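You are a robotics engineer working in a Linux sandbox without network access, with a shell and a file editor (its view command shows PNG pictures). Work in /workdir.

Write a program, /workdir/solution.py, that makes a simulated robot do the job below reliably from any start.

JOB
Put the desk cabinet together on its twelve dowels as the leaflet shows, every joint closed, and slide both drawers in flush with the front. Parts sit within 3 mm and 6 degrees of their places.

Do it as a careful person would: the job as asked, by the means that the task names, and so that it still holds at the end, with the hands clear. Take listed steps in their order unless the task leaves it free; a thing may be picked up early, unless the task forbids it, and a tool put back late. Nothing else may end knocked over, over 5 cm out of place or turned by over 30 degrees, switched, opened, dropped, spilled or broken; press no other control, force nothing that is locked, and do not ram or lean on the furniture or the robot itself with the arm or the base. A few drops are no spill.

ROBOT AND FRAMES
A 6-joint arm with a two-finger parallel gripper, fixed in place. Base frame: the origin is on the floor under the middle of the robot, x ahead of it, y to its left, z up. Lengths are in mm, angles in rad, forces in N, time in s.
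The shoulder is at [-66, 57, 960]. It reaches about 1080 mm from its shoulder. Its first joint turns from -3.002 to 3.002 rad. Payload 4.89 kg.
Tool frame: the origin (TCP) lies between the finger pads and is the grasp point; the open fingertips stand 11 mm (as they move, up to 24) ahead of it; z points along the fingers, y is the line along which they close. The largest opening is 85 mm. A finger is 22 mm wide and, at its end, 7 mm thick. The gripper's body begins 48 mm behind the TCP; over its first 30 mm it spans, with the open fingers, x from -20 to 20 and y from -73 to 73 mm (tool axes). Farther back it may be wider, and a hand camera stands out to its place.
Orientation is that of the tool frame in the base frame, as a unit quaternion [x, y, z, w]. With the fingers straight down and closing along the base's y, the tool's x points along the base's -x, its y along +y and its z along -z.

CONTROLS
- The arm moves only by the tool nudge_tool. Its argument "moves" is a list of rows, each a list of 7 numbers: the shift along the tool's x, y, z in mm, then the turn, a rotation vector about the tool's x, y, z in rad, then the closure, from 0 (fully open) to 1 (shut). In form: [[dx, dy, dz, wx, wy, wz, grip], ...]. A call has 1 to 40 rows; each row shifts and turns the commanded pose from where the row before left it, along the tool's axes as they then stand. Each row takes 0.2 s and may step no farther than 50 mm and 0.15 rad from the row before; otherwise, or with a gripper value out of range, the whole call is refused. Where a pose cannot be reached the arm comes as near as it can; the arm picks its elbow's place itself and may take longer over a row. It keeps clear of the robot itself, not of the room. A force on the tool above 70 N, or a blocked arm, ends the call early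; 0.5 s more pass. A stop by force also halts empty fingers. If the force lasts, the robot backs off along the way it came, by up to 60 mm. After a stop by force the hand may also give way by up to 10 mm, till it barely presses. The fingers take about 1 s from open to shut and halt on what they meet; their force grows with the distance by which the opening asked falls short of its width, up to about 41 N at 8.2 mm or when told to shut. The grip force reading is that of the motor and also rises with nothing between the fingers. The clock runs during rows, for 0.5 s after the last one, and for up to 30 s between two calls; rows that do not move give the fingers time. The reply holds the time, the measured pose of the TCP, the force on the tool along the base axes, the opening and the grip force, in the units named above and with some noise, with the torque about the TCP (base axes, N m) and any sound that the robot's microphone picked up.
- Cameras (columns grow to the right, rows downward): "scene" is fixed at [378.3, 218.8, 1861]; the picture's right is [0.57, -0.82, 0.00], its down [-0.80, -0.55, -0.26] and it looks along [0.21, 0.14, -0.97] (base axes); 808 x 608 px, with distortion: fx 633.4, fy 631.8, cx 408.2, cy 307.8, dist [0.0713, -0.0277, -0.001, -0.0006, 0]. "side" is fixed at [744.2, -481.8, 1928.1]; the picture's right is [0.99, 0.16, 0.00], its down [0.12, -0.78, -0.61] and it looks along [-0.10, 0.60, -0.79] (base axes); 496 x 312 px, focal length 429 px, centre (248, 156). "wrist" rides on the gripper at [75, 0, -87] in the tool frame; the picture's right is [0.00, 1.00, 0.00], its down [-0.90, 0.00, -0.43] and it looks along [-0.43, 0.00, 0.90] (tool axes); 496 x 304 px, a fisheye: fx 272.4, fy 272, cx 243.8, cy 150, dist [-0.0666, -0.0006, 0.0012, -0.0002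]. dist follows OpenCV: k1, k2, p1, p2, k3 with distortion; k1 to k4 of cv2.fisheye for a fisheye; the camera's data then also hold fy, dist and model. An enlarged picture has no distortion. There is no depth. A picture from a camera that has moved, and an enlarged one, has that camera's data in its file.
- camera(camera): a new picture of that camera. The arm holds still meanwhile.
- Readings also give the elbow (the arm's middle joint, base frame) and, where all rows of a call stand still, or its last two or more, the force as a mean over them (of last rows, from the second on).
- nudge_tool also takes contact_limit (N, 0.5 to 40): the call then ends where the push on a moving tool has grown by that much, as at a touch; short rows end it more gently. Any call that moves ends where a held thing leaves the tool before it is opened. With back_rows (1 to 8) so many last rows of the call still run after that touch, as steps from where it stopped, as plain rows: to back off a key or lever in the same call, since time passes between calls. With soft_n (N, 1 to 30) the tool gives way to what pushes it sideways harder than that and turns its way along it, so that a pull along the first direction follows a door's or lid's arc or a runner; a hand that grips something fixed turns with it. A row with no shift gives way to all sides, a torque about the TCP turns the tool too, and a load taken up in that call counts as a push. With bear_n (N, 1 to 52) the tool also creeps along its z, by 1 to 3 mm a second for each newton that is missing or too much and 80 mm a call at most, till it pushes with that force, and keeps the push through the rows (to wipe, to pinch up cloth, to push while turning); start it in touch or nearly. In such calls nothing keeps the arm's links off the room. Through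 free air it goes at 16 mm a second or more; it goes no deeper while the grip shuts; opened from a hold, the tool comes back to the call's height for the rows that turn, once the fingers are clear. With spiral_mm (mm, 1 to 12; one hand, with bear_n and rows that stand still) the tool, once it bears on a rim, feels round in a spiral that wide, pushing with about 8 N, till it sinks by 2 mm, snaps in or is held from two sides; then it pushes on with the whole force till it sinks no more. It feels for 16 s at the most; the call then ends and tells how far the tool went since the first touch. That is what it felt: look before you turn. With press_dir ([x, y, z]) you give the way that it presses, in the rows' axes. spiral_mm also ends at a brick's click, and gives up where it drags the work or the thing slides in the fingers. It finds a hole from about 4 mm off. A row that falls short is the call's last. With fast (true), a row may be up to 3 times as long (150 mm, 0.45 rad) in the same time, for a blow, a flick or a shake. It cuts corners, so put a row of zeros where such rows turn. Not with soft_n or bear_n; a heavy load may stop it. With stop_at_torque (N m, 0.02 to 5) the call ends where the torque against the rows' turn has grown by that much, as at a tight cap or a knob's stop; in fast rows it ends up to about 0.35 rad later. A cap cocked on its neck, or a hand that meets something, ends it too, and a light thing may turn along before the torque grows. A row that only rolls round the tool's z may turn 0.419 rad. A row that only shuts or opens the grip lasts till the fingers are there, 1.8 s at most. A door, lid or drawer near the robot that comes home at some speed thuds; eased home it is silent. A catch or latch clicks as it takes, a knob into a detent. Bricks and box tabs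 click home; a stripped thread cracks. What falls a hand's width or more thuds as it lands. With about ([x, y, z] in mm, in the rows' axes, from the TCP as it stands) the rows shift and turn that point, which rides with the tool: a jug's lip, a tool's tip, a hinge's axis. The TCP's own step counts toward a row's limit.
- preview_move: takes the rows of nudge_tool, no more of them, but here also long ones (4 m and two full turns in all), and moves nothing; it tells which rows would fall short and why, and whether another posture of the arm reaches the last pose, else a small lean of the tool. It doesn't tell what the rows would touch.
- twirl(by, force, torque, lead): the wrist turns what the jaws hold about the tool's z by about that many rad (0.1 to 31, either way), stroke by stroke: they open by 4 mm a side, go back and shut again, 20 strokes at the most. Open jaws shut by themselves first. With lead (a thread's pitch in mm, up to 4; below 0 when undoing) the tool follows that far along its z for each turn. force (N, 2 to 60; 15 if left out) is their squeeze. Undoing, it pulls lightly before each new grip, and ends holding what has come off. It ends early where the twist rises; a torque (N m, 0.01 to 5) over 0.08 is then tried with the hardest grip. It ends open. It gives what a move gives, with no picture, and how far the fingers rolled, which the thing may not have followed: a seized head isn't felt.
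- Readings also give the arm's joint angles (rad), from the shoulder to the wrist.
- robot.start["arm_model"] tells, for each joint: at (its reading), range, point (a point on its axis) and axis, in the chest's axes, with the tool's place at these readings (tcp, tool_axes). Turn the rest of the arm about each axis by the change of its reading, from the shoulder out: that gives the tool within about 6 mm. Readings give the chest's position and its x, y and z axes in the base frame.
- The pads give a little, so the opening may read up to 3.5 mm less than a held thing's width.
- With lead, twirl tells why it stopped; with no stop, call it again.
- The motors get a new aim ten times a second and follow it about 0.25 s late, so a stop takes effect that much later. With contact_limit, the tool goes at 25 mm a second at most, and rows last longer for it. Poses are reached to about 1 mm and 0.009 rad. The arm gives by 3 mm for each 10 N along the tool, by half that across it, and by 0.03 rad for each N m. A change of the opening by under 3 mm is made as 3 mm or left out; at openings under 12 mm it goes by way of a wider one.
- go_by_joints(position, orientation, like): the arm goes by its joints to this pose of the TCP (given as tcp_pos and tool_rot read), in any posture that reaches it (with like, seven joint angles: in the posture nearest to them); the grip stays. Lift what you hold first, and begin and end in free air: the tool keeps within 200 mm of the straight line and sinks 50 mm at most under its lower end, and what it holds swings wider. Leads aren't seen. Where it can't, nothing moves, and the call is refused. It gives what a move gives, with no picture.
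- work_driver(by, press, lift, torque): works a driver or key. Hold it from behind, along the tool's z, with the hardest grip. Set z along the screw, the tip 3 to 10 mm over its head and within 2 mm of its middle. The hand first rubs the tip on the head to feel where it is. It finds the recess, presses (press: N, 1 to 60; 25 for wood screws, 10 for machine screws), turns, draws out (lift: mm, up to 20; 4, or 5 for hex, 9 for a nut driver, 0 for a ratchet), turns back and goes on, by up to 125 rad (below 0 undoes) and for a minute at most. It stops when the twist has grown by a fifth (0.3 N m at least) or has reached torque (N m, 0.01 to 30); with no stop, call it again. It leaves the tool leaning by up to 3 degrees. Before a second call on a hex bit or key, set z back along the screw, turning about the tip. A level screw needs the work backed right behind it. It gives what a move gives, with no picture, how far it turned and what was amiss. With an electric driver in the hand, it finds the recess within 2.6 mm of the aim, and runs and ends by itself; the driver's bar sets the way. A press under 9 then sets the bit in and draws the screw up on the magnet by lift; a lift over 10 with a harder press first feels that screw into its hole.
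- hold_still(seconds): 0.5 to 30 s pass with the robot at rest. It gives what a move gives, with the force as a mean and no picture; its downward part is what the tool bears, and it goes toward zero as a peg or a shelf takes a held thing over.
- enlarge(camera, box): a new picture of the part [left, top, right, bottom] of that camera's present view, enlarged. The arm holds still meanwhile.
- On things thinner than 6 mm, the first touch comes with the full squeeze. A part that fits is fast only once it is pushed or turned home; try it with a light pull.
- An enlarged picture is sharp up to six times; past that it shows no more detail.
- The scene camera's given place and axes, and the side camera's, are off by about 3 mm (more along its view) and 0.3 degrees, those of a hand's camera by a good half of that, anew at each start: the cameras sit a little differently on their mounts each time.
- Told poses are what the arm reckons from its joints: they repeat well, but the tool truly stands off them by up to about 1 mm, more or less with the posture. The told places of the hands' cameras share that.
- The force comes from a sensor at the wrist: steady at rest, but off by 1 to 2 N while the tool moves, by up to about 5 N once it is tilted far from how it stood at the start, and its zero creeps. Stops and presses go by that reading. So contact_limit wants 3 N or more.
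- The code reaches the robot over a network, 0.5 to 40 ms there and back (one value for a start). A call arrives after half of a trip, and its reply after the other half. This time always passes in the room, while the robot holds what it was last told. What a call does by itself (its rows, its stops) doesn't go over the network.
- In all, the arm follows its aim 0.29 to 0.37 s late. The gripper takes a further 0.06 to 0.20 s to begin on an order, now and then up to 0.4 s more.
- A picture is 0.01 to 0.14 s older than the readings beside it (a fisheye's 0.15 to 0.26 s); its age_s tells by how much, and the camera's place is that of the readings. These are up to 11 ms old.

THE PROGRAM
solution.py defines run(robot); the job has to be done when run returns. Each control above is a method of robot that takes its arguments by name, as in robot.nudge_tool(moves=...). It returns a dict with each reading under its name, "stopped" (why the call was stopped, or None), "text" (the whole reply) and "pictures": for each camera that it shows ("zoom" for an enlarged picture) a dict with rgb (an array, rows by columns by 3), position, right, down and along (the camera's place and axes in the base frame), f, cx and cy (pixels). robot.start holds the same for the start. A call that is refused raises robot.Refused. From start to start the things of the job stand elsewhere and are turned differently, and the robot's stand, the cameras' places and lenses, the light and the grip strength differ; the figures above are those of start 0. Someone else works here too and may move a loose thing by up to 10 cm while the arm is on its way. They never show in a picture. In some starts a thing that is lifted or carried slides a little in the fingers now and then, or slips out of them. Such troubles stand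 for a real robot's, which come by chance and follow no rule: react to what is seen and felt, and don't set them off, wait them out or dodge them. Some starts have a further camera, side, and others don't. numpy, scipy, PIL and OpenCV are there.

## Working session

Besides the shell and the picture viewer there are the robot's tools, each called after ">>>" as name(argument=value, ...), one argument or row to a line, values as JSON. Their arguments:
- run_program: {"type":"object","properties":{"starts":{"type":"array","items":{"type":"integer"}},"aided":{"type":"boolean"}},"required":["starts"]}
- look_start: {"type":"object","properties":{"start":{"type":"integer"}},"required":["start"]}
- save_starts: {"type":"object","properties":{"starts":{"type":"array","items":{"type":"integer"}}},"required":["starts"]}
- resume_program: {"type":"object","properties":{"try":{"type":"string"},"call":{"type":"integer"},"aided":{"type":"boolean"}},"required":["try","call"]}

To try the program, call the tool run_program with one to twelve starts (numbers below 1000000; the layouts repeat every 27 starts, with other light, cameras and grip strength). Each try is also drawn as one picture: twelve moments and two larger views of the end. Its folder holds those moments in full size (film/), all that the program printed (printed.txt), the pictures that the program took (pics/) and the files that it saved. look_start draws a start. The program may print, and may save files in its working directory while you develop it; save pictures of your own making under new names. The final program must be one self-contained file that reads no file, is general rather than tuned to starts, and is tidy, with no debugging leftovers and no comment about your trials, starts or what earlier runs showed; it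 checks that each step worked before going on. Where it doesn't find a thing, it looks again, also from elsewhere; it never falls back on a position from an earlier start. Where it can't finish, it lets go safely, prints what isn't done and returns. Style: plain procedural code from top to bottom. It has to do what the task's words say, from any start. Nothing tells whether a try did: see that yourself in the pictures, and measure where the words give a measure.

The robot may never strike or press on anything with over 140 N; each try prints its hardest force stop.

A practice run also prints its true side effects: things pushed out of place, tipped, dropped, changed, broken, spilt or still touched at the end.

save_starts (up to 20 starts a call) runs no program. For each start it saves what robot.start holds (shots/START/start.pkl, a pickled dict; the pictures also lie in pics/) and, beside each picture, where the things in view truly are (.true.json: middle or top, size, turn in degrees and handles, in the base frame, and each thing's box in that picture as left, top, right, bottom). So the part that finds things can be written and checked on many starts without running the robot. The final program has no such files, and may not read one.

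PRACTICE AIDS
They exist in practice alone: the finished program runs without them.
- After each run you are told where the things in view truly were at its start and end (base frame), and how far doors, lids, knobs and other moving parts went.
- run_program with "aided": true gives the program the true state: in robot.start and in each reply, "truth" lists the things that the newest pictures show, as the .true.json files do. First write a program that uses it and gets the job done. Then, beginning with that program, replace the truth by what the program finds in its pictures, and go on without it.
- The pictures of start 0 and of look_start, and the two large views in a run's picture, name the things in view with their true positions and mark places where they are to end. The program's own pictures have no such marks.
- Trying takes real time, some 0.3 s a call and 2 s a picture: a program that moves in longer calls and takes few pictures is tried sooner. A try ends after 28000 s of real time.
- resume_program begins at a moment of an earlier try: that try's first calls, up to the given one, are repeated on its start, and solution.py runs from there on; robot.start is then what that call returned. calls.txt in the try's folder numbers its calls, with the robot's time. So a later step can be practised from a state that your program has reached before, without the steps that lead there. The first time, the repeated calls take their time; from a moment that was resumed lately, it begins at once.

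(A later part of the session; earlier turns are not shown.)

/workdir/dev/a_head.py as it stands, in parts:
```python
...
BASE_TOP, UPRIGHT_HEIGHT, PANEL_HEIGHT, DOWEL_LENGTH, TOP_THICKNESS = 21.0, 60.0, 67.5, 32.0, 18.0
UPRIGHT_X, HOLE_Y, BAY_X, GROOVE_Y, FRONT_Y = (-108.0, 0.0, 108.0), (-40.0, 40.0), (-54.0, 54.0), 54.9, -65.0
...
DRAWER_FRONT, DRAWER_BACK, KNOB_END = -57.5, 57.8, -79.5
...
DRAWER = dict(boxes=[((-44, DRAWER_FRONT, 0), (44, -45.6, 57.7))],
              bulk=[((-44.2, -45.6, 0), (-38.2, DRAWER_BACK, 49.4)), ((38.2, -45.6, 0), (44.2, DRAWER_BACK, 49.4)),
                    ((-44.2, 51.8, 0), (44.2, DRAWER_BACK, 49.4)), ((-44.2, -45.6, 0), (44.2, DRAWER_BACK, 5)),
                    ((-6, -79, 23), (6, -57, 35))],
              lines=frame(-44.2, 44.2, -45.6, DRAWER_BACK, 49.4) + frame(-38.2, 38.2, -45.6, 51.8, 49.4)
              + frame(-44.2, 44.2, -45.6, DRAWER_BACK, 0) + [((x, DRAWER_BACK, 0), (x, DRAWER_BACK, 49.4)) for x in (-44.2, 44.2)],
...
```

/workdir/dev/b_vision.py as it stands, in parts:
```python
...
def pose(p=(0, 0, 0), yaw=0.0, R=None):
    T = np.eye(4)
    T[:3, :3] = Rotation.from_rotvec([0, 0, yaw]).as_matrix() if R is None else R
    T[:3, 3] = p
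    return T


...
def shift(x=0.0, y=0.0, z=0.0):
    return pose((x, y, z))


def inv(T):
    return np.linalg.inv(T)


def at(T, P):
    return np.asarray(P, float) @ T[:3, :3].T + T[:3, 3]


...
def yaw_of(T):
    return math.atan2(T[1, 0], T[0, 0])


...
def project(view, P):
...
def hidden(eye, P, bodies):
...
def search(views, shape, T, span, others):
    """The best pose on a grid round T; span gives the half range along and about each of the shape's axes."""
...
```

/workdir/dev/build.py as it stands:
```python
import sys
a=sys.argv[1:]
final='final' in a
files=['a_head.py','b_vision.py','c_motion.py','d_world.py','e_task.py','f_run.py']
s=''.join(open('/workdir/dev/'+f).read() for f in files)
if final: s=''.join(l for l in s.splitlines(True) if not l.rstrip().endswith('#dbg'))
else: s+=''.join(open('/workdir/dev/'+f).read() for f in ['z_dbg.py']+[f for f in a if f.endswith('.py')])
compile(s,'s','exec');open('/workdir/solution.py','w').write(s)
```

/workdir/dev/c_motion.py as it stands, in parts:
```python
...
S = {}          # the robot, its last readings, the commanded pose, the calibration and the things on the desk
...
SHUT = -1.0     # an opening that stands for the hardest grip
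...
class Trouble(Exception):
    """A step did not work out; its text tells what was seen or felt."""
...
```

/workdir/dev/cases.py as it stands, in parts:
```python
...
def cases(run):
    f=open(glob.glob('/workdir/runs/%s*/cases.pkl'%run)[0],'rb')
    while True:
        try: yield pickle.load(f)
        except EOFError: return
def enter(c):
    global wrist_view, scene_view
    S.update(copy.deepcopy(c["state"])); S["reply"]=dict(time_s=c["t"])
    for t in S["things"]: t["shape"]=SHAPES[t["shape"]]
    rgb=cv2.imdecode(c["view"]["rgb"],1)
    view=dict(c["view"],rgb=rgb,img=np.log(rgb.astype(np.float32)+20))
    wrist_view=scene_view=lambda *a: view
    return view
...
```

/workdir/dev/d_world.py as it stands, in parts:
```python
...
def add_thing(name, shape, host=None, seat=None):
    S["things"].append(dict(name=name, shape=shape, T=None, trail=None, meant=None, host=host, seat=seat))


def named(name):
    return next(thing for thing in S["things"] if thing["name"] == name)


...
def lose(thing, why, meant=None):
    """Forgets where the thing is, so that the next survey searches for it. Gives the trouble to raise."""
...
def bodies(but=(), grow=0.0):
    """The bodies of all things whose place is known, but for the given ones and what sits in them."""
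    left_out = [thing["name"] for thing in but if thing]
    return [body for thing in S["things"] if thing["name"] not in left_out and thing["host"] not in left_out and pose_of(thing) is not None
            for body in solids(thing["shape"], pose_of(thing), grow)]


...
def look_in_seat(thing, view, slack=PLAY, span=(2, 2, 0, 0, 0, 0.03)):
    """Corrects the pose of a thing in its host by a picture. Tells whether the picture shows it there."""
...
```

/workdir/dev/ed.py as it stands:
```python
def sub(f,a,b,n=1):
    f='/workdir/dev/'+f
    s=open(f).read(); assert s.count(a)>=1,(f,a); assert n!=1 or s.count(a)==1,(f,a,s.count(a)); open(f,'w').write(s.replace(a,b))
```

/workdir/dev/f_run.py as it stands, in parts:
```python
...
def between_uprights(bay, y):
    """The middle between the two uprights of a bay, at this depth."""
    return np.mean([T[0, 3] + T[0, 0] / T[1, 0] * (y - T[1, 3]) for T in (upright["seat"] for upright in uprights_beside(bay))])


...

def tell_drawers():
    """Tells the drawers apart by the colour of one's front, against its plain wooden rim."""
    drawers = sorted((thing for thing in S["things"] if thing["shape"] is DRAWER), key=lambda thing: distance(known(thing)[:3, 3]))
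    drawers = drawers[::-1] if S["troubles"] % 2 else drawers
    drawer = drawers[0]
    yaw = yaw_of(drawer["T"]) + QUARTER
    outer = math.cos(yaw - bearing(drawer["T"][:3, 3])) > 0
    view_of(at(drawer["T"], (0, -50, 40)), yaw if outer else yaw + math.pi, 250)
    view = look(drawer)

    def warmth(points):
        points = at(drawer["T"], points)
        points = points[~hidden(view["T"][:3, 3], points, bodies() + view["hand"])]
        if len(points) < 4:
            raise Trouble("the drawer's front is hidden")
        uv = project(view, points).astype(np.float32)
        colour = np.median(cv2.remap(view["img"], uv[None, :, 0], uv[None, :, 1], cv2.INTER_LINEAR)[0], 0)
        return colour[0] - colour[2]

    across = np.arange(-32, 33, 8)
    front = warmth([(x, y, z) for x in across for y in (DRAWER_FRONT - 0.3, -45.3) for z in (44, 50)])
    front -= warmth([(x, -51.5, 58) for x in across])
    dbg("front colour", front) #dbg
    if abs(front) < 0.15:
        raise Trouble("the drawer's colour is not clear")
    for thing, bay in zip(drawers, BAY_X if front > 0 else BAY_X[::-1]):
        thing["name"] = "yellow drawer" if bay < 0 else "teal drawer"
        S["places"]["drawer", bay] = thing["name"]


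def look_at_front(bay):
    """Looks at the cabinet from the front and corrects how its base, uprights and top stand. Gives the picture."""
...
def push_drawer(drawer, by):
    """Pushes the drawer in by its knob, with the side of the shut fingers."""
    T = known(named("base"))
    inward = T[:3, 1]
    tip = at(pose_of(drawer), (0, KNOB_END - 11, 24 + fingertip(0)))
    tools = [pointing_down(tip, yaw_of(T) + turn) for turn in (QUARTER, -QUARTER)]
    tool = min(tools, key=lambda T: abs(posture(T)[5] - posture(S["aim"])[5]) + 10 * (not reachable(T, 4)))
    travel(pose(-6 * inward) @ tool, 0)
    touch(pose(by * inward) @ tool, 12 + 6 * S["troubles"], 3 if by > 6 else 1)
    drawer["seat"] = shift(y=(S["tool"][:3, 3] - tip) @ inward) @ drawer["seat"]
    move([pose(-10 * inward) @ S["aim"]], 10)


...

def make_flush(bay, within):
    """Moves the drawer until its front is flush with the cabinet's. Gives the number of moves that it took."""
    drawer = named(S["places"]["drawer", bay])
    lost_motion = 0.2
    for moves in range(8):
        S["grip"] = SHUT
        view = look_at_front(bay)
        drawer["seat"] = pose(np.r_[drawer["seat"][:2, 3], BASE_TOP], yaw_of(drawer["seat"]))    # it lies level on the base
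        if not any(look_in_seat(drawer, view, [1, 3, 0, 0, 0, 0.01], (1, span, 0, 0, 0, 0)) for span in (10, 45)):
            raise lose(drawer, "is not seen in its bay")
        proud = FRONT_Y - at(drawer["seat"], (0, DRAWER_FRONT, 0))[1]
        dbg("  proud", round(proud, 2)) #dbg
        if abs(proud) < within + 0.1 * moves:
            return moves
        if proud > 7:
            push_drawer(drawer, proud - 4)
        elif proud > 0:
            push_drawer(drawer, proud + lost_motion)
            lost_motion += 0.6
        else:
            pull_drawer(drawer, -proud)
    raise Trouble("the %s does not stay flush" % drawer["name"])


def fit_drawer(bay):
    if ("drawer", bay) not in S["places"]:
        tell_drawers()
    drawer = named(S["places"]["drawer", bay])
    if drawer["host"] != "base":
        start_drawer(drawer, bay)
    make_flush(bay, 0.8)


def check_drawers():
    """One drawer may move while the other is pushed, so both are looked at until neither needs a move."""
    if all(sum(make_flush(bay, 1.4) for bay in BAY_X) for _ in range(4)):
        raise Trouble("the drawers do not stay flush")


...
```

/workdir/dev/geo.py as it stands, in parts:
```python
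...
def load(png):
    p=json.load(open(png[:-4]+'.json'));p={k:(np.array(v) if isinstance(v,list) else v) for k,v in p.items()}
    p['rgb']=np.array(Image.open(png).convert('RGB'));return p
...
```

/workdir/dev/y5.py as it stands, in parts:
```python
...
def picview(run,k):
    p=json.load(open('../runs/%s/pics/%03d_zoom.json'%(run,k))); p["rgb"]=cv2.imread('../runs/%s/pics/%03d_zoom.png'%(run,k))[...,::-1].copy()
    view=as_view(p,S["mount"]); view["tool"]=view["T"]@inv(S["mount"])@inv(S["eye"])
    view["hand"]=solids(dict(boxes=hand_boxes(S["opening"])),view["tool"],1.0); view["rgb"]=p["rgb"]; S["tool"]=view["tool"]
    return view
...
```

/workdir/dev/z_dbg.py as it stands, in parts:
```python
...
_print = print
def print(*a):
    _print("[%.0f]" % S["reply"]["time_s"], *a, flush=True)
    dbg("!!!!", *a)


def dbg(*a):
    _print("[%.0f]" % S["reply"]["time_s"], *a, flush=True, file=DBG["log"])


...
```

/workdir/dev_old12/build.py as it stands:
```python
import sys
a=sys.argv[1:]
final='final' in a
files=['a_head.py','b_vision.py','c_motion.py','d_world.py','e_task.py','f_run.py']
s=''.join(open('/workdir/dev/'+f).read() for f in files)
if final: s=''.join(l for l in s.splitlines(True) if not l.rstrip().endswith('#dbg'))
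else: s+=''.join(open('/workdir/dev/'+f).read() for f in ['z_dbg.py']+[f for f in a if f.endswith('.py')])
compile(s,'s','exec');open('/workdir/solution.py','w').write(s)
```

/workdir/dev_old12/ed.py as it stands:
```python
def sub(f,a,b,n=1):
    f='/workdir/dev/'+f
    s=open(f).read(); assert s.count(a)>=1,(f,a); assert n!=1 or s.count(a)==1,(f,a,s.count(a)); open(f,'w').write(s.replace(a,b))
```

```bash
cd /workdir && cat dev/z_dbg.py; cat dev/y5.py; cat dev/y6.py; cat dev/cases.py; cat dev/t_tops.py; ls; ls runs 2>/dev/null | tail -30
```

```text
# ---- debugging
import pickle, time, os
np.set_printoptions(precision=1, suppress=True, linewidth=170)
DBG = dict(n=0, t0=time.time(), calls=0, log=open("log.txt", "w") if os.path.basename(os.getcwd()) not in ("workdir", "dev") else None)
SHAPES = dict(BASE=BASE, UPRIGHT=UPRIGHT, PANEL=PANEL, TOP=TOP, DRAWER=DRAWER, DOWEL=DOWEL, HOLDER=HOLDER, RACK=RACK, LEAFLET=LEAFLET)
_print = print


def print(*a):
    _print("[%.0f]" % S["reply"]["time_s"], *a, flush=True)
    dbg("!!!!", *a)


def dbg(*a):
    _print("[%.0f]" % S["reply"]["time_s"], *a, flush=True, file=DBG["log"])


def dbg_move(reply, options):
    extra = [l for l in reply["text"].split("\n") if l.split(":")[0] not in ("time_s", "tcp_pos", "tool_rot", "contact_force", "moment", "gripper_width",
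             "grasp_force", "joint angles", "elbow", "chest position", "chest axes", "mean force") and not l.startswith("joints allow") and "changed by as much" not in l]
    if extra:
        dbg("     mv", options, "p", S["tool"][:3, 3], "F", S["force"], "M", reply["moment"], "w", S["opening"], " / ".join(extra)[:230])


def dbg_fit(name, view, items, others=()):
    im = cv2.resize(view["rgb"], None, fx=1.5, fy=1.5, interpolation=cv2.INTER_CUBIC)
    for shape, T in items:
        p = edge_profiles(view, shape, T, others, 2)
        if p:
            w, v = nearest_edge(p, offsets(p, T), 1.2)
            for q, x in zip(p["uv"], v):
                cv2.circle(im, tuple(int(a) for a in np.round(((q + 0.5) * 1.5 - 0.5) * 8)), 9, (0, 255, 0) if x > 0.4 else (255, 0, 0), -1, cv2.LINE_AA, 3)
    DBG["n"] += 1
    cv2.putText(im, "%d %s t=%.0f" % (DBG["n"], name, S["reply"]["time_s"]), (5, 22), 0, 0.7, (255, 255, 0), 2)
    cv2.imwrite("f%04d_%03d_%s.jpg" % (S["reply"]["time_s"], DBG["n"], name.replace(" ", "_")), im[..., ::-1], [cv2.IMWRITE_JPEG_QUALITY, 80])


def dbg_step(k, name, where):
    dbg("=== step", k, name, where, "real %.0f cpu %.0f" % (time.time() - DBG["t0"], time.process_time()))
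    state = {key: v for key, v in S.items() if key not in ("robot", "reply", "grips")}
    state["things"] = [dict(t, shape=next(n for n, s in SHAPES.items() if s is t["shape"])) for t in S["things"]]
    small = lambda v: dict(v, img=v["img"][..., :1].astype(np.uint8), rgb=None)
    state["overview"] = small(S["overview"]); state["lens"] = dict(S["lens"], rgb=S["lens"]["rgb"][..., :1] * 0)
    if "chart" in S: state["chart"] = dict(x=S["chart"]["x"].astype(np.float32), y=S["chart"]["y"].astype(np.float32), desk=S["chart"]["desk"], cell=S["chart"]["cell"])
    import gzip
    pickle.dump((k, state), gzip.open("state%02d_%.1f.pkl" % (k, S["reply"]["time_s"]), "wb", 1))


def load_state(path):
    import gzip
    k, state = pickle.load(gzip.open(path, "rb"))
    S.update(state, grips={})
    for t in S["things"]:
        t["shape"] = SHAPES[t["shape"]]
    return k


_begin = begin


def begin(robot):
    if robot.start["time_s"] < 1:
        return _begin(robot)
    S["robot"] = robot
    note(robot.start)


def dbg_resume(robot):
    if robot.start["time_s"] < 1:
        return 0
    k = load_state(open("/workdir/dev/resume.txt").read().strip())
    note(robot.start)
    S["adrift"] = True
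    return k


def _record(function):
    def wrapped(*a):
        import sys
        view = function(*a)
        caller = sys._getframe(1)
        thing = caller.f_locals.get("thing")
        state = {key: S[key] for key in ("tool", "opening", "mount", "desk", "scene_error", "eye", "places", "aim") if key in S}
        state["things"] = [dict(t, shape=next(n for n, s in SHAPES.items() if s is t["shape"])) for t in S["things"]]
        small = dict(view, img=None, rgb=cv2.imencode(".png", view["rgb"])[1])
        with open("cases.pkl", "ab") as f:
            pickle.dump(dict(t=S["reply"]["time_s"], caller=caller.f_code.co_name, name=thing["name"] if isinstance(thing, dict) else None, state=state, view=small), f)
        return view
    return wrapped


wrist_view, scene_view = _record(wrist_view), _record(scene_view)


def dbg_error(trouble):
    if not isinstance(trouble, Trouble):
        import traceback
        dbg(traceback.format_exc())


def dbg_final():
    robot, base = S["robot"], named("base")
    if "truth" not in robot.start or base["T"] is None:
        return
    seen = {}
    for p in [(-54, -60, 60), (54, -60, 60), (-54, 55, 60), (54, 55, 60), (-108, 0, 60), (108, 0, 60), (0, 0, 60)]:
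        u, v = project(S["overview"], at(base["T"], p))
        for t in robot.enlarge(camera="scene", box=[int(u - 12), int(v - 9), int(u + 12), int(v + 9)]).get("truth", []):
            seen[t["name"], tuple(t["centre"])] = t
    b = [t for t in seen.values() if t["name"] == "cabinet base"]
    T = pose(np.r_[b[0]["centre"][:2], 740], yaw_of(base["T"])) if b else base["T"]
    lines = {}
    for key in sorted(seen):
        t = seen[key]
        lines.setdefault(t["name"], []).append("(%.0f %.0f %.0f y%.0f t%s)" % (*at(inv(T), t["centre"]), math.degrees(wrap(math.radians(t["yaw"]) - yaw_of(T), math.pi)), t.get("tilt")))
    for name in lines:
        if "dowel" in name:
            print("TRUE", name, len(lines[name]), sorted(set(l.split()[2] for l in lines[name])))
        else:
            print("TRUE", name, " ".join(lines[name]))


_run = run


def run(robot):
    _run(robot)
    dbg_final()
exec(open('cases.py').read())
import json
def picview(run,k):
    p=json.load(open('../runs/%s/pics/%03d_zoom.json'%(run,k))); p["rgb"]=cv2.imread('../runs/%s/pics/%03d_zoom.png'%(run,k))[...,::-1].copy()
    view=as_view(p,S["mount"]); view["tool"]=view["T"]@inv(S["mount"])@inv(S["eye"])
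    view["hand"]=solids(dict(boxes=hand_boxes(S["opening"])),view["tool"],1.0); view["rgb"]=p["rgb"]; S["tool"]=view["tool"]
    return view
if __name__=="__main__":
    def view_of(*a): pass
    c=[c for c in cases('059_start2021') if abs(c["t"]-867)<1.5][0]; enter(c)
    drawer=named("yellow drawer"); ims=[]
    for k,guess in ((508,40),(514,4),(519,4),(524,-.2),(529,-.8),(534,-1.4),(540,-2),(545,-2.6)):
        v=picview('058_start2021',k); wrist_view=lambda *a: v
        view=look_at_front(-54)
        drawer["seat"]=pose((drawer["seat"][0,3],FRONT_Y-guess-DRAWER_FRONT,BASE_TOP),yaw_of(drawer["seat"]))
        look_in_seat(drawer, view, [1, 3, 0, 0, 0, 0.01], (1, 10, 0, 0, 0, 0))
        _print(k,"PROUD",FRONT_Y - at(drawer["seat"], (0, DRAWER_FRONT, 0))[1], [named(n)["seat"][:3,3] for n in ("top",)], [upright_at(x)["seat"][:3,3] for x in UPRIGHT_X])
        dbg_fit(str(k),view,[(DRAWER,pose_of(drawer))],in_the_way(drawer))
    mont([im[120:360,330:700] for im in SHOWN[1::2]][2:],'../pics/a.png',2,1.8)
exec(open('y5.py').read().split('if __name__')[0])
import os
def view_of(*a): pass
def dbg(*a): pass
def dbg_fit(*a): pass
OUT=[]
def rec(tag,view,bay,old):
    p=np.arange(-30,60,0.25); T=named("base")["T"]
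    P=at(T,[[(bay+x,FRONT_Y-q,BASE_TOP) for q in p] for x in (-32,-29,-26,-23,-20,-17,17,20,23,26,29,32)])
    uv=project(view,P).astype(np.float32)
    OUT.append((tag,bay,old,cv2.remap(view["img"],uv[...,0],uv[...,1],cv2.INTER_LINEAR),at(inv(T),view["T"][:3,3])))
for run in sorted(os.listdir('../runs'))[int(sys.argv[1])::2]:
    if not os.path.exists('../runs/%s/cases.pkl'%run) or run<'038' or run[:3]=='044': continue
    log=[(float(l[1:l.index(']')]),float(l.split()[-1])) for l in open('../runs/%s/log.txt'%run) if '  proud' in l]
    for c in cases(run):
        if c["caller"]!="look_at_front": continue
        old=[p for t,p in log if -0.6<t-c["t"]<1.3]
        if not old: continue
        v=enter(c); bay=54*np.sign(at(inv(named("base")["T"]),v["T"][:3,3])[0])
        look_at_front(bay); rec((run,c["t"]),v,bay,old[0])
if sys.argv[1]=='0':
    c=[c for c in cases('059_start2021') if abs(c["t"]-867)<1.5][0]; enter(c)
    for k,old in ((508,40.2),(514,6.7),(519,4.8),(524,2.3),(529,-4),(534,-4),(540,-4),(545,-4),(556,-4),(561,-4)):
        v=picview('058_start2021',k); wrist_view=lambda *a: v
        look_at_front(-54); rec(('058',k),v,-54,old)
pickle.dump(OUT,open('/tmp/prof%s.pkl'%sys.argv[1],'wb')); _print(len(OUT))
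"""Offline access to recorded pictures with the program's state."""
import glob, sys, copy
exec(compile(open('/workdir/solution.py').read(),'/workdir/solution.py','exec'))
sys.path.insert(0,'/workdir')
from mont import mont
S["reply"]=dict(time_s=0)
def cases(run):
    f=open(glob.glob('/workdir/runs/%s*/cases.pkl'%run)[0],'rb')
    while True:
        try: yield pickle.load(f)
        except EOFError: return
def enter(c):
    global wrist_view, scene_view
    S.update(copy.deepcopy(c["state"])); S["reply"]=dict(time_s=c["t"])
    for t in S["things"]: t["shape"]=SHAPES[t["shape"]]
    rgb=cv2.imdecode(c["view"]["rgb"],1)
    view=dict(c["view"],rgb=rgb,img=np.log(rgb.astype(np.float32)+20))
    wrist_view=scene_view=lambda *a: view
    return view
SHOWN=[]
def dbg_fit(name,view,items,others=()):
    im=cv2.resize(view["rgb"],None,fx=1.5,fy=1.5,interpolation=cv2.INTER_CUBIC)
    for shape,T in items:
        p=edge_profiles(view,shape,T,others,2)
        if p:
            w,v=nearest_edge(p,offsets(p,T),1.2)
            for q,x in zip(p["uv"],v): cv2.circle(im,tuple(int(a) for a in np.round(((q+0.5)*1.5-0.5)*8)),9,(0,255,0) if x>0.4 else (255,0,0),-1,cv2.LINE_AA,3)
    cv2.putText(im,"%s t=%.0f"%(name,S["reply"]["time_s"]),(5,22),0,0.7,(255,255,0),2)
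    SHOWN.append(im)
learn_arm(pickle.load(open("/workdir/shots/1/start.pkl","rb")))


# practice harness: close views of the upper dowels before the top goes on
PATIENCE = 260
_fit_top = fit_top


def dowel_views():
    base = named("base")
    for x in UPRIGHT_X:
        for turn in (0.9, -0.9):
            spot = at(base["T"], (x, 0, 90))
            view_of(spot, bearing(spot) + turn, 200)
            wrist_view(at(base["T"], [(x + a, b, 90) for a in (-15, 15) for b in (-72, 72)]))


def fit_top():
    if not S["troubles"]:
        dowel_views()
        dbg_step(20, "top", ())
    _fit_top()
dev
dev_old1
dev_old10
dev_old11
dev_old12
dev_old2
dev_old3
dev_old4
dev_old5
dev_old6
dev_old7
dev_old8
dev_old9
mont.py
pics
runs
shots
show.py
sol_033.py
sol_041.py
sol_045.py
sol_048.py
sol_058.py
solution.py
start0
048_start22
048_start23
048_start24
048_start25
048_start258
048_start26
048_start313
048_start422
048_start531
049_start24
049_start25
049_start26
049_start531
056_start26
056_start53
057_start26
057_start53
058_start1998
058_start2003
058_start2004
058_start2009
058_start2012
058_start2013
058_start2014
058_start2018
058_start2021
058_start2024
059_start1998
059_start2003
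059_start2021
```

```bash
cd /workdir/dev && nproc && sed -i 's/if c\["caller"\]!="look_at_front": continue/if c["caller"] not in ("look","look_at_front") or c["name"] not in ("base",None): continue/' y6.py && (python3 y6.py 0 > /tmp/y6_0.txt 2>&1 & python3 y6.py 1 > /tmp/y6_1.txt 2>&1; wait) ; tail -3 /tmp/y6_0.txt /tmp/y6_1.txt; ls ../runs | wc -l; ls ../runs | head -70 | tr '\n' ' '
```

```text
2
116
020_start0 020_start1 020_start3 020_start5 021_start1 022_start2 022_start3 022_start5 022_start6 023_start0 023_start10 023_start11 023_start12 023_start13 023_start4 023_start7 023_start8 023_start9 024_start10 025_start13 026_start13 027_start13 028_start13 029_start13 030_start30 030_start34 030_start36 030_start39 031_start32 031_start33 032_start33 033_start61 033_start66 034_start27 034_start28 034_start29 034_start31 034_start35 034_start37 034_start38 034_start40 035_start0 035_start1 035_start2 035_start3 035_start4 036_start1 036_start2 036_start3 037_start35 038_start54 038_start56 038_start57 038_start59 038_start60 038_start63 038_start64 038_start65 038_start67 038_start85 039_start63 039_start65 040_start117 040_start55 040_start58 040_start62 040_start86 040_start88 040_start90 040_start92 tail: option used in invalid context -- 3
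```

```bash
cd /workdir/dev && tail -n 3 /tmp/y6_0.txt; tail -n 3 /tmp/y6_1.txt
cat > y7.py <<'E'
import pickle,numpy as np,cv2
D=pickle.load(open('/tmp/prof0.pkl','rb'))+pickle.load(open('/tmp/prof1.pkl','rb'))
print(len(D))
D.sort(key=lambda d:(d[1],d[2]))
rows=[]
for tag,bay,old,prof,eye in D:
    im=np.clip(np.exp(np.median(prof,0))-20,0,255).astype(np.uint8)[None].repeat(3,0)
    im=np.repeat(im,3,1)
    k=int((old+30)*12)
    if 0<=k<im.shape[1]: im[1,k-1:k+1]=(255,0,0)
    rows.append(im)
im=np.concatenate(rows)
print(im.shape)
cv2.imwrite('../pics/a.png',im[...,::-1])
E
python3 y7.py
```

```text
195
175
370
(1110, 1080, 3)
```

View /workdir/pics/a.png

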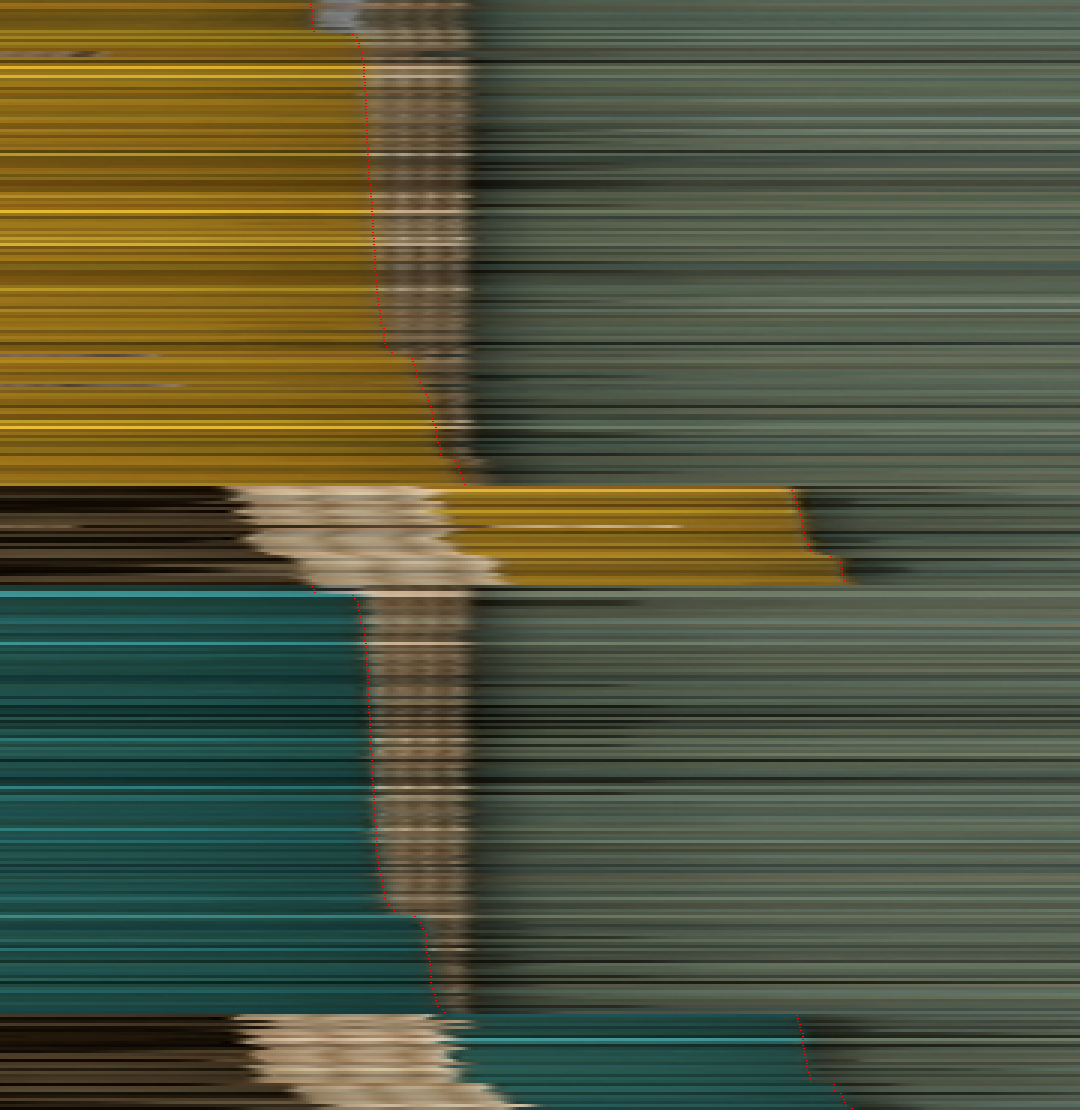

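```bash
cd /workdir/dev && cat > y7.py <<'E'
import pickle,numpy as np,cv2
from scipy import ndimage
np.set_printoptions(precision=2,suppress=True,linewidth=160)
D=pickle.load(open('/tmp/prof0.pkl','rb'))+pickle.load(open('/tmp/prof1.pkl','rb'))
p=np.arange(-30,60,.25)
R=[]
for tag,bay,old,prof,eye in D:
    paint=np.sign(bay)*(prof[...,2]-prof[...,0])
    m=np.median(paint,0)
    peak=m.max()
    last=np.flatnonzero(m>0.6*peak)[-1]
    fall=-ndimage.gaussian_filter1d(paint.mean(0),2,order=1)
    k=last-8+np.argmax(fall[last-8:last+9])
    beyond=m[last+10:].max()
    R.append((bay,old,p[last]-old,p[k]-old,peak,beyond,beyond/peak,(m>0.6*peak).sum()*.25))
R=np.array(R)
for b in (-54,54):
  for lo,hi in ((-9,-2),(-2,3),(3,12),(12,60)):
    r=R[(R[:,0]==b)&(R[:,1]>lo)&(R[:,1]<=hi)]
    print(b,lo,hi,len(r)); 
    if len(r): print(np.percentile(r[:,2:],[0,5,50,95,100],axis=0).T)
E
python3 y7.py
```

```text
-54 -9 -2 11
[[-1.25 -1.12 -0.75 -0.2  -0.18]
 [-0.5  -0.38  0.02  0.29  0.32]
 [ 1.15  1.16  1.19  1.35  1.37]
 [ 0.29  0.32  0.35  0.49  0.5 ]
 [ 0.25  0.27  0.3   0.36  0.37]
 [25.   25.12 25.5  26.12 26.25]]
-54 -2 3 107
[[-1.05 -0.83 -0.46  0.09  1.18]
 [-1.01 -0.73 -0.39  0.09  1.18]
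 [ 1.16  1.18  1.31  1.39  1.42]
 [ 0.29  0.3   0.43  0.52  0.58]
 [ 0.25  0.25  0.33  0.39  0.42]
 [21.   29.75 30.75 31.75 32.75]]
-54 3 12 44
[[-0.95 -0.58 -0.31 -0.07  0.17]
 [-0.75 -0.56 -0.17  0.75  1.08]
 [ 1.14  1.18  1.32  1.39  1.4 ]
 [ 0.08  0.18  0.32  0.45  0.49]
 [ 0.07  0.15  0.24  0.33  0.36]
 [19.75 34.25 36.   38.71 38.75]]
-54 12 60 33
[[-0.95 -0.87 -0.55 -0.09  0.25]
 [ 0.05  0.13  0.4   0.91  1.  ]
 [ 0.93  1.13  1.25  1.34  1.35]
 [-0.07 -0.01  0.1   0.18  0.23]
 [-0.06 -0.01  0.08  0.15  0.18]
 [12.   27.4  29.   30.25 31.25]]
54 -9 -2 3
[[-0.73 -0.71 -0.58 -0.53 -0.52]
 [-0.08 -0.07 -0.02  0.24  0.27]
 [ 0.42  0.44  0.59  0.69  0.7 ]
 [-0.09 -0.08  0.01  0.05  0.05]
 [-0.22 -0.2   0.02  0.08  0.09]
 [25.75 25.75 25.75 25.98 26.  ]]
54 -2 3 106
[[-2.38 -1.91 -1.23 -0.88 -0.37]
 [-1.38 -1.14 -0.44 -0.01  0.38]
 [ 0.43  0.5   0.59  0.76  0.77]
 [-0.13 -0.11 -0.04  0.06  0.1 ]
 [-0.26 -0.21 -0.06  0.09  0.13]
 [28.75 29.   30.   31.   31.75]]
54 3 12 34
[[-2.03 -1.4  -1.12 -0.88 -0.74]
 [-1.28 -0.42 -0.28 -0.14 -0.09]
 [ 0.42  0.48  0.58  0.75  0.76]
 [-0.13 -0.12 -0.04  0.06  0.11]
 [-0.26 -0.23 -0.06  0.09  0.14]
 [31.5  34.16 34.88 35.76 36.5 ]]
54 12 60 32
[[-0.98 -0.94 -0.62 -0.41 -0.25]
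 [-0.26 -0.22  0.    0.34  0.44]
 [ 0.37  0.41  0.54  0.71  0.72]
 [-0.12 -0.11 -0.03  0.07  0.1 ]
 [-0.28 -0.24 -0.06  0.1   0.14]
 [24.75 25.89 27.62 29.25 29.75]]
```

```bash
cd /workdir/dev && cat > /tmp/e1.py <<'E'
from ed import sub
sub('f_run.py','''def make_flush(bay, within):
    """Moves the drawer until its front is flush with the cabinet's. Gives the number of moves that it took."""
    drawer = named(S["places"]["drawer", bay])
    lost_motion = 0.2
    for moves in range(8):
        S["grip"] = SHUT
        view = look_at_front(bay)
        drawer["seat"] = pose(np.r_[drawer["seat"][:2, 3], BASE_TOP], yaw_of(drawer["seat"]))    # it lies level on the base
        if not any(look_in_seat(drawer, view, [1, 3, 0, 0, 0, 0.01], (1, span, 0, 0, 0, 0)) for span in (10, 45)):
            raise lose(drawer, "is not seen in its bay")
        proud = FRONT_Y - at(drawer["seat"], (0, DRAWER_FRONT, 0))[1]
        dbg("  proud", round(proud, 2)) #dbg
''','''def measure_drawer(drawer, bay):
    """Sees how far the drawer stands out of its bay, by where the paint ends at the foot of its front."""
    view = look_at_front(bay)
    out = np.arange(-30, 75, 0.2)
    points = at(named("base")["T"], [[(bay + side * x, FRONT_Y - y, BASE_TOP) for y in out] for x in range(17, 33, 3) for side in (-1, 1)])
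    paint = -np.sign(bay) * warmth(view, points)
    level = np.median(paint, 0)
    if level.max() < (0.75 if bay < 0 else 0.25):
        raise lose(drawer, "is not seen in its bay")
    near = np.abs(out - out[level > 0.6 * level.max()][-1]) < 2
    proud = out[near][np.argmin(ndimage.gaussian_filter1d(paint.mean(0), 2.5, order=1)[near])]
    drawer["seat"] = shift(between_uprights(bay, 0), FRONT_Y - proud - DRAWER_FRONT, BASE_TOP)
    dbg("  proud", round(level.max(), 2), round(proud, 2)) #dbg
    return proud


def make_flush(bay, within):
    """Moves the drawer until its front is flush with the cabinet's. Gives the number of moves that it took."""
    drawer = named(S["places"]["drawer", bay])
    lost_motion = 0.2
    for moves in range(8):
        S["grip"] = SHUT
        proud = measure_drawer(drawer, bay)
''')
sub('f_run.py','12 + 6 * S["troubles"]','12 + 4 * S["troubles"]')
sub('f_run.py','make_flush(bay, 0.8)','make_flush(bay, 0.9)')
sub('f_run.py','make_flush(bay, 1.4)','make_flush(bay, 1.5)')
sub('f_run.py','''    def warmth(points):
        points = at(drawer["T"], points)
        points = points[~hidden(view["T"][:3, 3], points, bodies() + view["hand"])]
        if len(points) < 4:
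            raise Trouble("the drawer's front is hidden")
        uv = project(view, points).astype(np.float32)
        colour = np.median(cv2.remap(view["img"], uv[None, :, 0], uv[None, :, 1], cv2.INTER_LINEAR)[0], 0)
        return colour[0] - colour[2]

    across = np.arange(-32, 33, 8)
    front = warmth([(x, y, z) for x in across for y in (DRAWER_FRONT - 0.3, -45.3) for z in (44, 50)])
    front -= warmth([(x, -51.5, 58) for x in across])
''','''    def colour(points):
        points = at(drawer["T"], points)
        points = points[~hidden(view["T"][:3, 3], points, bodies() + view["hand"])]
        if len(points) < 4:
            raise Trouble("the drawer's front is hidden")
        return np.median(warmth(view, points[None]))

    across = np.arange(-32, 33, 8)
    front = colour([(x, y, z) for x in across for y in (DRAWER_FRONT - 0.3, -45.3) for z in (44, 50)])
    front -= colour([(x, -51.5, 58) for x in across])
''')
sub('f_run.py','''def tell_drawers():
''','''def warmth(view, points):
    """How much redder than blue the picture is at these rows of points."""
    uv = project(view, points).astype(np.float32)
    return cv2.remap(view["img"], uv[..., 0], uv[..., 1], cv2.INTER_LINEAR) @ [1, 0, -1]


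def tell_drawers():
''')
E
cp /tmp/e1.py e1_tmp.py && python3 e1_tmp.py && rm e1_tmp.py && python3 build.py >/dev/null; cd .. ; cat runs/058_start1998/printed.txt; ls runs/058_start1998/pics | grep zoom.png | tail -60 | tr '\n' ' '; grep -n proud runs/059_start1998/log.txt; tail -n 5 runs/058_start1998/calls.txt
```

```text
check the drawers: the drawers do not stay flush
check the drawers: the drawers do not stay flush
The cabinet is together and both drawers are in.
532_zoom.png 534_zoom.png 538_zoom.png 544_zoom.png 552_zoom.png 559_zoom.png 572_zoom.png 577_zoom.png 582_zoom.png 588_zoom.png 593_zoom.png 595_zoom.png 597_zoom.png 602_zoom.png 604_zoom.png 606_zoom.png 611_zoom.png 616_zoom.png 618_zoom.png 620_zoom.png 626_zoom.png 631_zoom.png 636_zoom.png 638_zoom.png 640_zoom.png 645_zoom.png 650_zoom.png 655_zoom.png 664_zoom.png 666_zoom.png 671_zoom.png 676_zoom.png 681_zoom.png 683_zoom.png 685_zoom.png 690_zoom.png 695_zoom.png 698_zoom.png 703_zoom.png 705_zoom.png 710_zoom.png 715_zoom.png 717_zoom.png 719_zoom.png 724_zoom.png 729_zoom.png 738_zoom.png 740_zoom.png 745_zoom.png 750_zoom.png 752_zoom.png 754_zoom.png 759_zoom.png 764_zoom.png 766_zoom.png 768_zoom.png 773_zoom.png 779_zoom.png 781_zoom.png 783_zoom.png 315:[830]   proud 40.85
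324:[840]   proud 8.67
333:[849]   proud 5.06
342:[858]   proud 2.08
351:[866]   proud 2.04
360:[875]   proud 1.82
369:[884]   proud 1.09
408:[968]   proud 40.2
417:[978]   proud 6.47
426:[986]   proud 3.28
435:[994]   proud 2.43
444:[1003]   proud 2.1
453:[1012]   proud 0.54
465:[1015]   proud 1.13
475:[1017]   proud 0.58
724 1290.1 s nudge_tool
725 1290.1 s enlarge
726 1292.5 s nudge_tool
727 1292.5 s enlarge
728 1298.4 s nudge_tool
```

```bash
cd /workdir && sed -n 305,372p runs/059_start1998/log.txt | cut -c1-220
```

```text
[819]   drawer depth 74.8 [-0.3 -0.1 -1.6]
[820]   rests at [ 0.1 -0.5 -0.5]
[830]   look base [ 0.1 -0.8 -0. ] 1 0.83
[830]   look base [ 0.1 -0.8 -0. ] 1 0.83
[830]   base alone [ 0.2  0.2 -0.2] -2 0.89
[830]   seat top [ 0.3  0.6 -0.2] [1.6 1.  1.7] 0.89
[830]   seat upright 3 [-0.  -0.2 -0. ] [ 0.9  0.3 -9.4] 0.94
[830]   seat upright 2 [ 0.1  0.  -0. ] [ 0.4 -0.2  3.9] 0.86
[830]   seat upright 1 [-0.3 -0.2 -0. ] [-0.1  0.8  5.4] 0.83
[830]   seat yellow drawer [ 0.3 -0.1  0. ] [ 0.   0.  -6.7] 0.79
[830]   proud 40.85
[840]   look base [0.2 0.1 0.2] -1 0.81
[840]   look base [0.2 0.1 0.2] -1 0.81
[840]   base alone [-0.3  1.2 -0.1] -16 0.74
[840]   seat top [ 0.3 -0.7  0.1] [ 2.3 -1.7 13.8] 0.85
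[840]   seat upright 3 [-0.7 -0.2  0. ] [-0.3 -0.6 -5.2] 0.83
[840]   seat upright 2 [-1.1 -1.1  0. ] [ 0.3 -0.1  0.2] 0.81
[840]   seat upright 1 [-0.6  0.5  0. ] [ 0.3  0.1 15. ] 0.84
[840]   seat yellow drawer [-0.4 -4.8  0. ] [ 0.   0.  26.7] 0.73
[840]   proud 8.67
[849]   look base [ 0.1  0.  -0.2] 1 0.8
[849]   look base [ 0.1  0.  -0.2] 1 0.8
[849]   base alone [ 0.4 -0.9 -0.2] 15 0.82
[849]   seat top [-0.3  1.  -0. ] [  1.3   0.5 -15.8] 0.86
[849]   seat upright 3 [-0.1 -0.   0. ] [ 0.3 -0.9 -0.3] 0.76
[849]   seat upright 2 [0.8 0.5 0. ] [ -0.8   1.4 -12.7] 0.8
[849]   seat upright 1 [ 0.4 -0.4 -0.1] [ 0.1  0.9 -8.5] 0.83
[849]   seat yellow drawer [-0.5 -0.6  0. ] [  0.    0.  -13.4] 0.68
[849]   proud 5.06
[858]   look base [ 0.  -0.3 -0.4] 0 0.84
[858]   look base [ 0.  -0.3 -0.4] 0 0.84
[858]   base alone [ 0.2 -0.1 -0.2] 4 0.79
[858]   seat top [-0.2  0.1 -0.2] [ 0.6  0.8 -2.1] 0.85
[858]   seat upright 3 [ 0.8 -0.8  0.1] [ 1.2 -2.3 26.4] 0.74
[858]   seat upright 2 [-0.8 -0.4  0.1] [  2.6   1.3 -29.5] 0.69
[858]   seat upright 1 [ 0.1 -0.2 -0. ] [ 0.4  0.8 -1.3] 0.87
[858]   seat yellow drawer [ 0.3 -2.4  0. ] [ 0.   0.  -7.8] 0.71
[858]   proud 2.08
[866]   look base [ 0.1 -0.1  0.1] 0 0.83
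[866]   look base [ 0.1 -0.1  0.1] 0 0.83
[866]   base alone [ 0.1  0.2 -0.2] 0 0.82
[866]   seat top [0. 0. 0.] [-0.7  0.  -0.2] 0.85
[866]   seat upright 3 [ 0.2 -0.9  0.1] [ 1.2 -2.  16.7] 0.72
[866]   seat upright 2 [-0.2 -0.7  0.1] [  2.5   1.5 -12. ] 0.7
[866]   seat upright 1 [ 0.3 -0.2 -0. ] [ 0.2  0.5 -3.9] 0.88
[866]   seat yellow drawer [ 0.8 -2.8  0. ] [ 0.   0.  -7.2] 0.73
[866]   proud 2.04
[875]   look base [ 0.1 -0.  -0.2] 0 0.82
[875]   look base [ 0.1 -0.  -0.2] 0 0.82
[875]   base alone [ 0.1  0.1 -0.2] 0 0.84
[875]   seat top [-0.  -0.  -0.1] [0.4 0.3 0.2] 0.85
[875]   seat upright 3 [ 0.3 -0.8  0.2] [ 1.  -2.3 16. ] 0.74
[875]   seat upright 2 [-0.5 -0.7  0.1] [  2.6   1.5 -19.7] 0.68
[875]   seat upright 1 [-0.1 -0.2 -0. ] [0.4 0.1 4.3] 0.92
[875]   seat yellow drawer [-0.9 -2.9  0. ] [0.  0.  6.2] 0.72
[875]   proud 1.82
[884]   look base [ 0. -0.  0.] 0 0.82
[884]   look base [ 0. -0.  0.] 0 0.82
[884]   base alone [-0.   0.2 -0.2] -2 0.92
[884]   seat top [ 0.1 -0.   0. ] [ 0.  -1.   1.1] 0.85
[884]   seat upright 3 [ 0.5 -0.8  0.1] [ 0.7 -1.1 17.6] 0.73
[884]   seat upright 2 [-0.6 -0.9  0.1] [  0.7   1.1 -17.9] 0.67
[884]   seat upright 1 [-0.  -0.1 -0. ] [0.3 0.1 2.5] 0.91
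[884]   seat yellow drawer [ 0.1 -2.8  0. ] [0.  0.  3.2] 0.69
[884]   proud 1.09
[884] === step 22 drawer (54.0,) real 915 cpu 26
[886]   look base [ 0.7  0.5 -0.1] -5 0.82
[886]   look base [ 0.7  0.5 -0.1] -5 0.81
```

```bash
cd /workdir/dev && cat > y8.py <<'E'
exec(open('y5.py').read().split('if __name__')[0])
import os
def view_of(*a): pass
def dbg(*a): pass
def dbg_fit(*a): pass
c=[c for c in cases('059_start1998') if abs(c["t"]-858)<1.5][0]; enter(c)
ks=sorted(int(f[:3]) for f in os.listdir('../runs/058_start1998/pics') if f.endswith('zoom.png') and int(f[:3])>485)
for k in ks:
    enter(c)
    v=picview('058_start1998',k); wrist_view=lambda *a: v
    e=at(inv(named("base")["T"]),v["T"][:3,3]); bay=54*np.sign(e[0])
    try:
        d=add_thing("x",DRAWER,"base",np.eye(4)); d=named("x")
        p=measure_drawer(d,bay)
    except Trouble as t: p=t
    _print(k,e,p)
E
python3 y8.py
```

```text
487 [-156.  -176.5  185.9] the base is not where it was seen
501 [ -84.9 -184.   241.2] 39.999999999999744
506 [ -85.5 -183.8  240.2] 8.599999999999866
511 [ -88.  -181.4  240.8] 4.199999999999875
516 [ -85.  -183.7  240.7] 1.9999999999998863
522 [ -83.3 -184.4  240.3] 1.799999999999887
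527 [ -83.2 -184.4  240.6] 1.1999999999998892
532 [ -83.7 -184.6  240.7] 0.7999999999998906
534 [  23.3 -195.4  240. ] the x is not seen in its bay
538 [ -70.3 -336.5  182. ] the base is not where it was seen
544 [-115.6 -217.1  153. ] the base is not where it was seen
552 [ -43.1 -232.1  216.1] the base is not where it was seen
559 [ -49.3 -187.9  185.9] the base is not where it was seen
572 [  22.2 -195.9  240. ] 37.59999999999977
577 [  23.  -195.9  240.2] 5.799999999999869
582 [  23.3 -196.5  240.2] 1.5999999999998877
588 [  22.8 -196.   240.6] 1.1999999999998892
593 [  22.8 -196.1  240.4] 0.7999999999998906
595 [ -84.3 -183.7  240.9] 0.7999999999998906
597 [  23.2 -195.   240.8] 0.5999999999998913
602 [  23.  -195.8  240.8] 0.7999999999998906
604 [ -83.9 -183.9  240.4] 0.7999999999998906
606 [  22.9 -195.3  240.4] 0.7999999999998906
611 [  23.6 -195.7  240.1] 0.7999999999998906
616 [  23.2 -196.1  240.3] 0.7999999999998906
618 [ -83.9 -184.2  240.3] 0.7999999999998906
620 [  23.5 -195.4  240. ] 0.7999999999998906
626 [  23.3 -196.5  240.6] 0.7999999999998906
631 [  23.6 -196.4  240.1] 0.7999999999998906
636 [  22.8 -196.2  240.5] 0.5999999999998913
638 [ -84.8 -184.3  240.1] 0.7999999999998906
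640 [  23.3 -195.1  240.3] 0.5999999999998913
645 [  23.9 -195.7  240.1] 0.5999999999998913
650 [  23.3 -196.2  240.2] 0.5999999999998913
655 [  24.  -196.3  239.8] 0.5999999999998913
664 [ -83.8 -184.1  240.6] 0.7999999999998906
666 [  23.4 -195.3  240.3] 0.5999999999998913
671 [  22.8 -196.6  240.2] 0.5999999999998913
676 [  23.6 -196.2  239.9] 0.5999999999998913
681 [  23.3 -196.3  240.1] 0.5999999999998913
683 [ -84.1 -184.   239.9] 0.7999999999998906
685 [  23.2 -195.2  240.2] 0.5999999999998913
690 [  23.8 -196.2  240.3] 0.5999999999998913
695 [  23.3 -196.1  240.3] 0.5999999999998913
698 [ -84.1 -183.7  240.3] 0.9999999999998899
703 [ -83.9 -183.9  240.5] 0.7999999999998906
705 [  23.6 -195.7  240.6] 0.5999999999998913
710 [  23.9 -196.   240.8] 0.5999999999998913
715 [  23.7 -196.1  240.4] 0.5999999999998913
717 [ -84.  -184.4  240.5] 0.7999999999998906
719 [  22.8 -195.7  240.3] 0.5999999999998913
724 [  23.1 -195.7  240.3] 0.5999999999998913
729 [  22.9 -195.8  240.3] 0.5999999999998913
738 [ -84.  -184.1  240.5] 0.7999999999998906
740 [  22.8 -195.4  240.3] 0.5999999999998913
745 [  22.4 -195.8  240.6] 0.5999999999998913
750 [  23.  -195.9  239.9] 0.5999999999998913
752 [ -84.4 -183.7  240. ] 0.7999999999998906
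754 [  23.2 -196.   240.1] 0.5999999999998913
759 [  23.7 -196.1  240.1] 0.5999999999998913
764 [  23.1 -195.7  241. ] 0.5999999999998913
766 [ -84.  -183.8  240.6] 0.7999999999998906
768 [  23.2 -195.4  240.3] 0.5999999999998913
773 [  23.2 -196.5  240.4] 0.5999999999998913
779 [  23.8 -195.9  240.1] 0.1999999999998927
781 [ -83.3 -184.2  239.8] 0.7999999999998906
783 [  23.1 -195.7  239.9] 0.1999999999998927
```

```bash
cd /workdir && cat > /tmp/tops.py <<'E'
import glob,re,numpy as np
U=[]
for f in sorted(glob.glob('runs/0[3-5]*/log.txt')):
    t=open(f).read()
    for m in re.finditer(r'=== step \d+ upper dowel.*?(?==== step)',t,re.S):
        U+= [float(x) for x in re.findall(r'pressed (\S+)',m.group(0))[-1:]]
    m=re.search(r'=== step \d+ top.*?(?==== step \d+ drawer|\Z)',t,re.S)
    if not m: continue
    s=m.group(0)
    ev=[]
    for l in s.split('\n'):
        if 'lowered' in l: ev.append('L'+l.split()[2])
        elif 'retreat' in l: ev.append('RETREAT')
        elif 'pressed' in l: ev.append('P'+l.split()[2])
        elif '  touch' in l: ev.append('T'+l.split()[2])
        elif '!!!!' in l: ev.append('!'+l[12:60])
    print(f[5:-8],' '.join(ev))
print(len(U),np.percentile(U,[0,1,5,50,95,99,100]))
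E
python3 /tmp/tops.py
```

```text
030_start30 L-0.7 P-0.31 P-0.41
030_start34 L-0.3 P0.35 P0.55
030_start39 !TEST drop top at [607.3 426.  919.2] !top: the top slipped in the fingers L-0.5 T0.82 P0.72 T0.62 P0.62
032_start33 L9.9 P-0.24 P-0.14
034_start27 L-0.6 P0.04 P-0.26
034_start28 L1.4 P-0.33 P-0.33
034_start29 L-0.2 P-0.2 P-0.3
034_start31 !op: the top slipped in the fingers L4.1 P-0.11 P-0.01
034_start35 L-0.2 P0.13 P0.23
034_start37 L10.2 P0.41 P0.31
034_start38 L-0.0 P0.04 P-0.06
034_start40 L0.1 T0.68 P0.78 T0.68 P0.68
038_start54 L-0.4 T0.67 P0.67 P0.37
038_start56 L-0.0 T0.73 P0.73 T0.73 P0.73
038_start57 L-0.2 T0.68 P0.68 P0.38
038_start59 L5.8 P-0.06 P-0.06
038_start60 L0.8 P0.14 P-0.26
038_start63 L11.1 T1.28 P1.18 T10.28 P7.18 T1.18 P1.08 T10.58 P7.18 T1.28 P1.28 T9.28 P7.28 !op: the top stands 7.3 mm proud !top: the base was not found !top: the base was not found !top: the base was not found !top: the base was not found !top: the base was not found !top: the base was not found !Not done: top, drawer, drawer, put the rack back
038_start64 L0.0 P0.05 P0.15
038_start65 L-0.4 P0.15 P-0.05
038_start67 L10.5 P0.34 P0.04
038_start85 L5.1 P0.24 P0.04
039_start63 !TEST top off by [-2, 0, 0] L12.1 L6.9 L7.5 T12.06 P11.86 T1.86 P1.76 T12.16 P11.66 T1.46 P1.46 T12.06 P11.66 T1.36 P1.46 !top: the top stands 11.7 mm proud !TEST top off by [2.2, 0, 0] L12.4 L7.1 L6.1 T1.76 P1.66 T13.56 P11.56 T1.86 P1.56 T12.06 P11.76 T1.76 P1.66 T12.06 P11.46 !top: the top stands 11.5 mm proud !TEST top off by [0, 1.2, 0.012] L11.5 L-0.2 T0.86 P0.46 P0.06 !TEST top off by [1.5, -1, 0.012] L0.2 P0.16 P0.26 !TEST top off by [-1.6, 0, 0] L-0.0 P0.06 P0.16 !TEST top off by [0, 0, 0] L-0.4 P0.16 P0.06
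039_start65 !EST top off by [-2, 0, 0] L11.4 L-0.4 P0.12 P0.02 !TEST top off by [2.2, 0, 0] L9.5 P0.02 P0.12 !TEST top off by [0, 1.2, 0.012] L11.4 L-0.4 P0.02 P0.02 !TEST top off by [1.5, -1, 0.012] L-0.5 P0.02 P0.02 !TEST top off by [-1.6, 0, 0] L11.5 L10.0 L9.9 RETREAT L10.6 L-0.7 P0.02 P0.12 !TEST top off by [0, 0, 0] L-0.5 P0.02 P0.12
040_start117 L0.2 T0.79 P0.79 P0.39
040_start55 L11.4 P0.13 P0.23
040_start58 L10.6 P0.43 T0.63 P0.63
040_start62 L-0.1 P0.36 P0.36
040_start86 L11.6 L-0.6 P-0.0 P-0.0
040_start88 L0.1 P0.56 P0.56
040_start90 L6.0 P0.19 P-0.01
040_start92 L11.7 L-0.0 P0.05 P0.25
040_start93 !op: the top slipped in the fingers L-0.0 P0.33 P0.23
040_start94 L-0.8 P0.26 P0.26
043_start15 L11.2 P0.29 P0.19
043_start20 L-0.5 P-0.49 P-0.49
044_start15 !top: no way was found to take the top !top: no way was found to take the top !top: the arm stopped in row 2: the held thing le !top: the top was not found !top: the arm did not get to where it was sent !top: the arm did not get to where it was sent !top: the base was not found ! letting go: the arm did not get to where it was ! letting go: the arm did not get to where it was ! Not done: top, drawer, drawer, put the rack bac
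047_start15 L11.1 P0.29 P0.29
049_start24 L10.3 P-0.01 P-0.11
049_start25 L9.7 P0.11 P-0.09
049_start531 L10.1 P0.46 P0.26
057_start26 L4.9 L2.8 L1.8 P0.28 P0.18
057_start53 L-0.4 P0.34 P0.24
059_start1998 L-1.0 P-0.7 P-0.4
059_start2003 L11.9 L0.1 P-0.13 P-0.43
059_start2021 L-0.3 P0.5 P0.4
264 [-1.13   -0.8433 -0.5725  0.11    0.72    0.9511  1.03  ]
```

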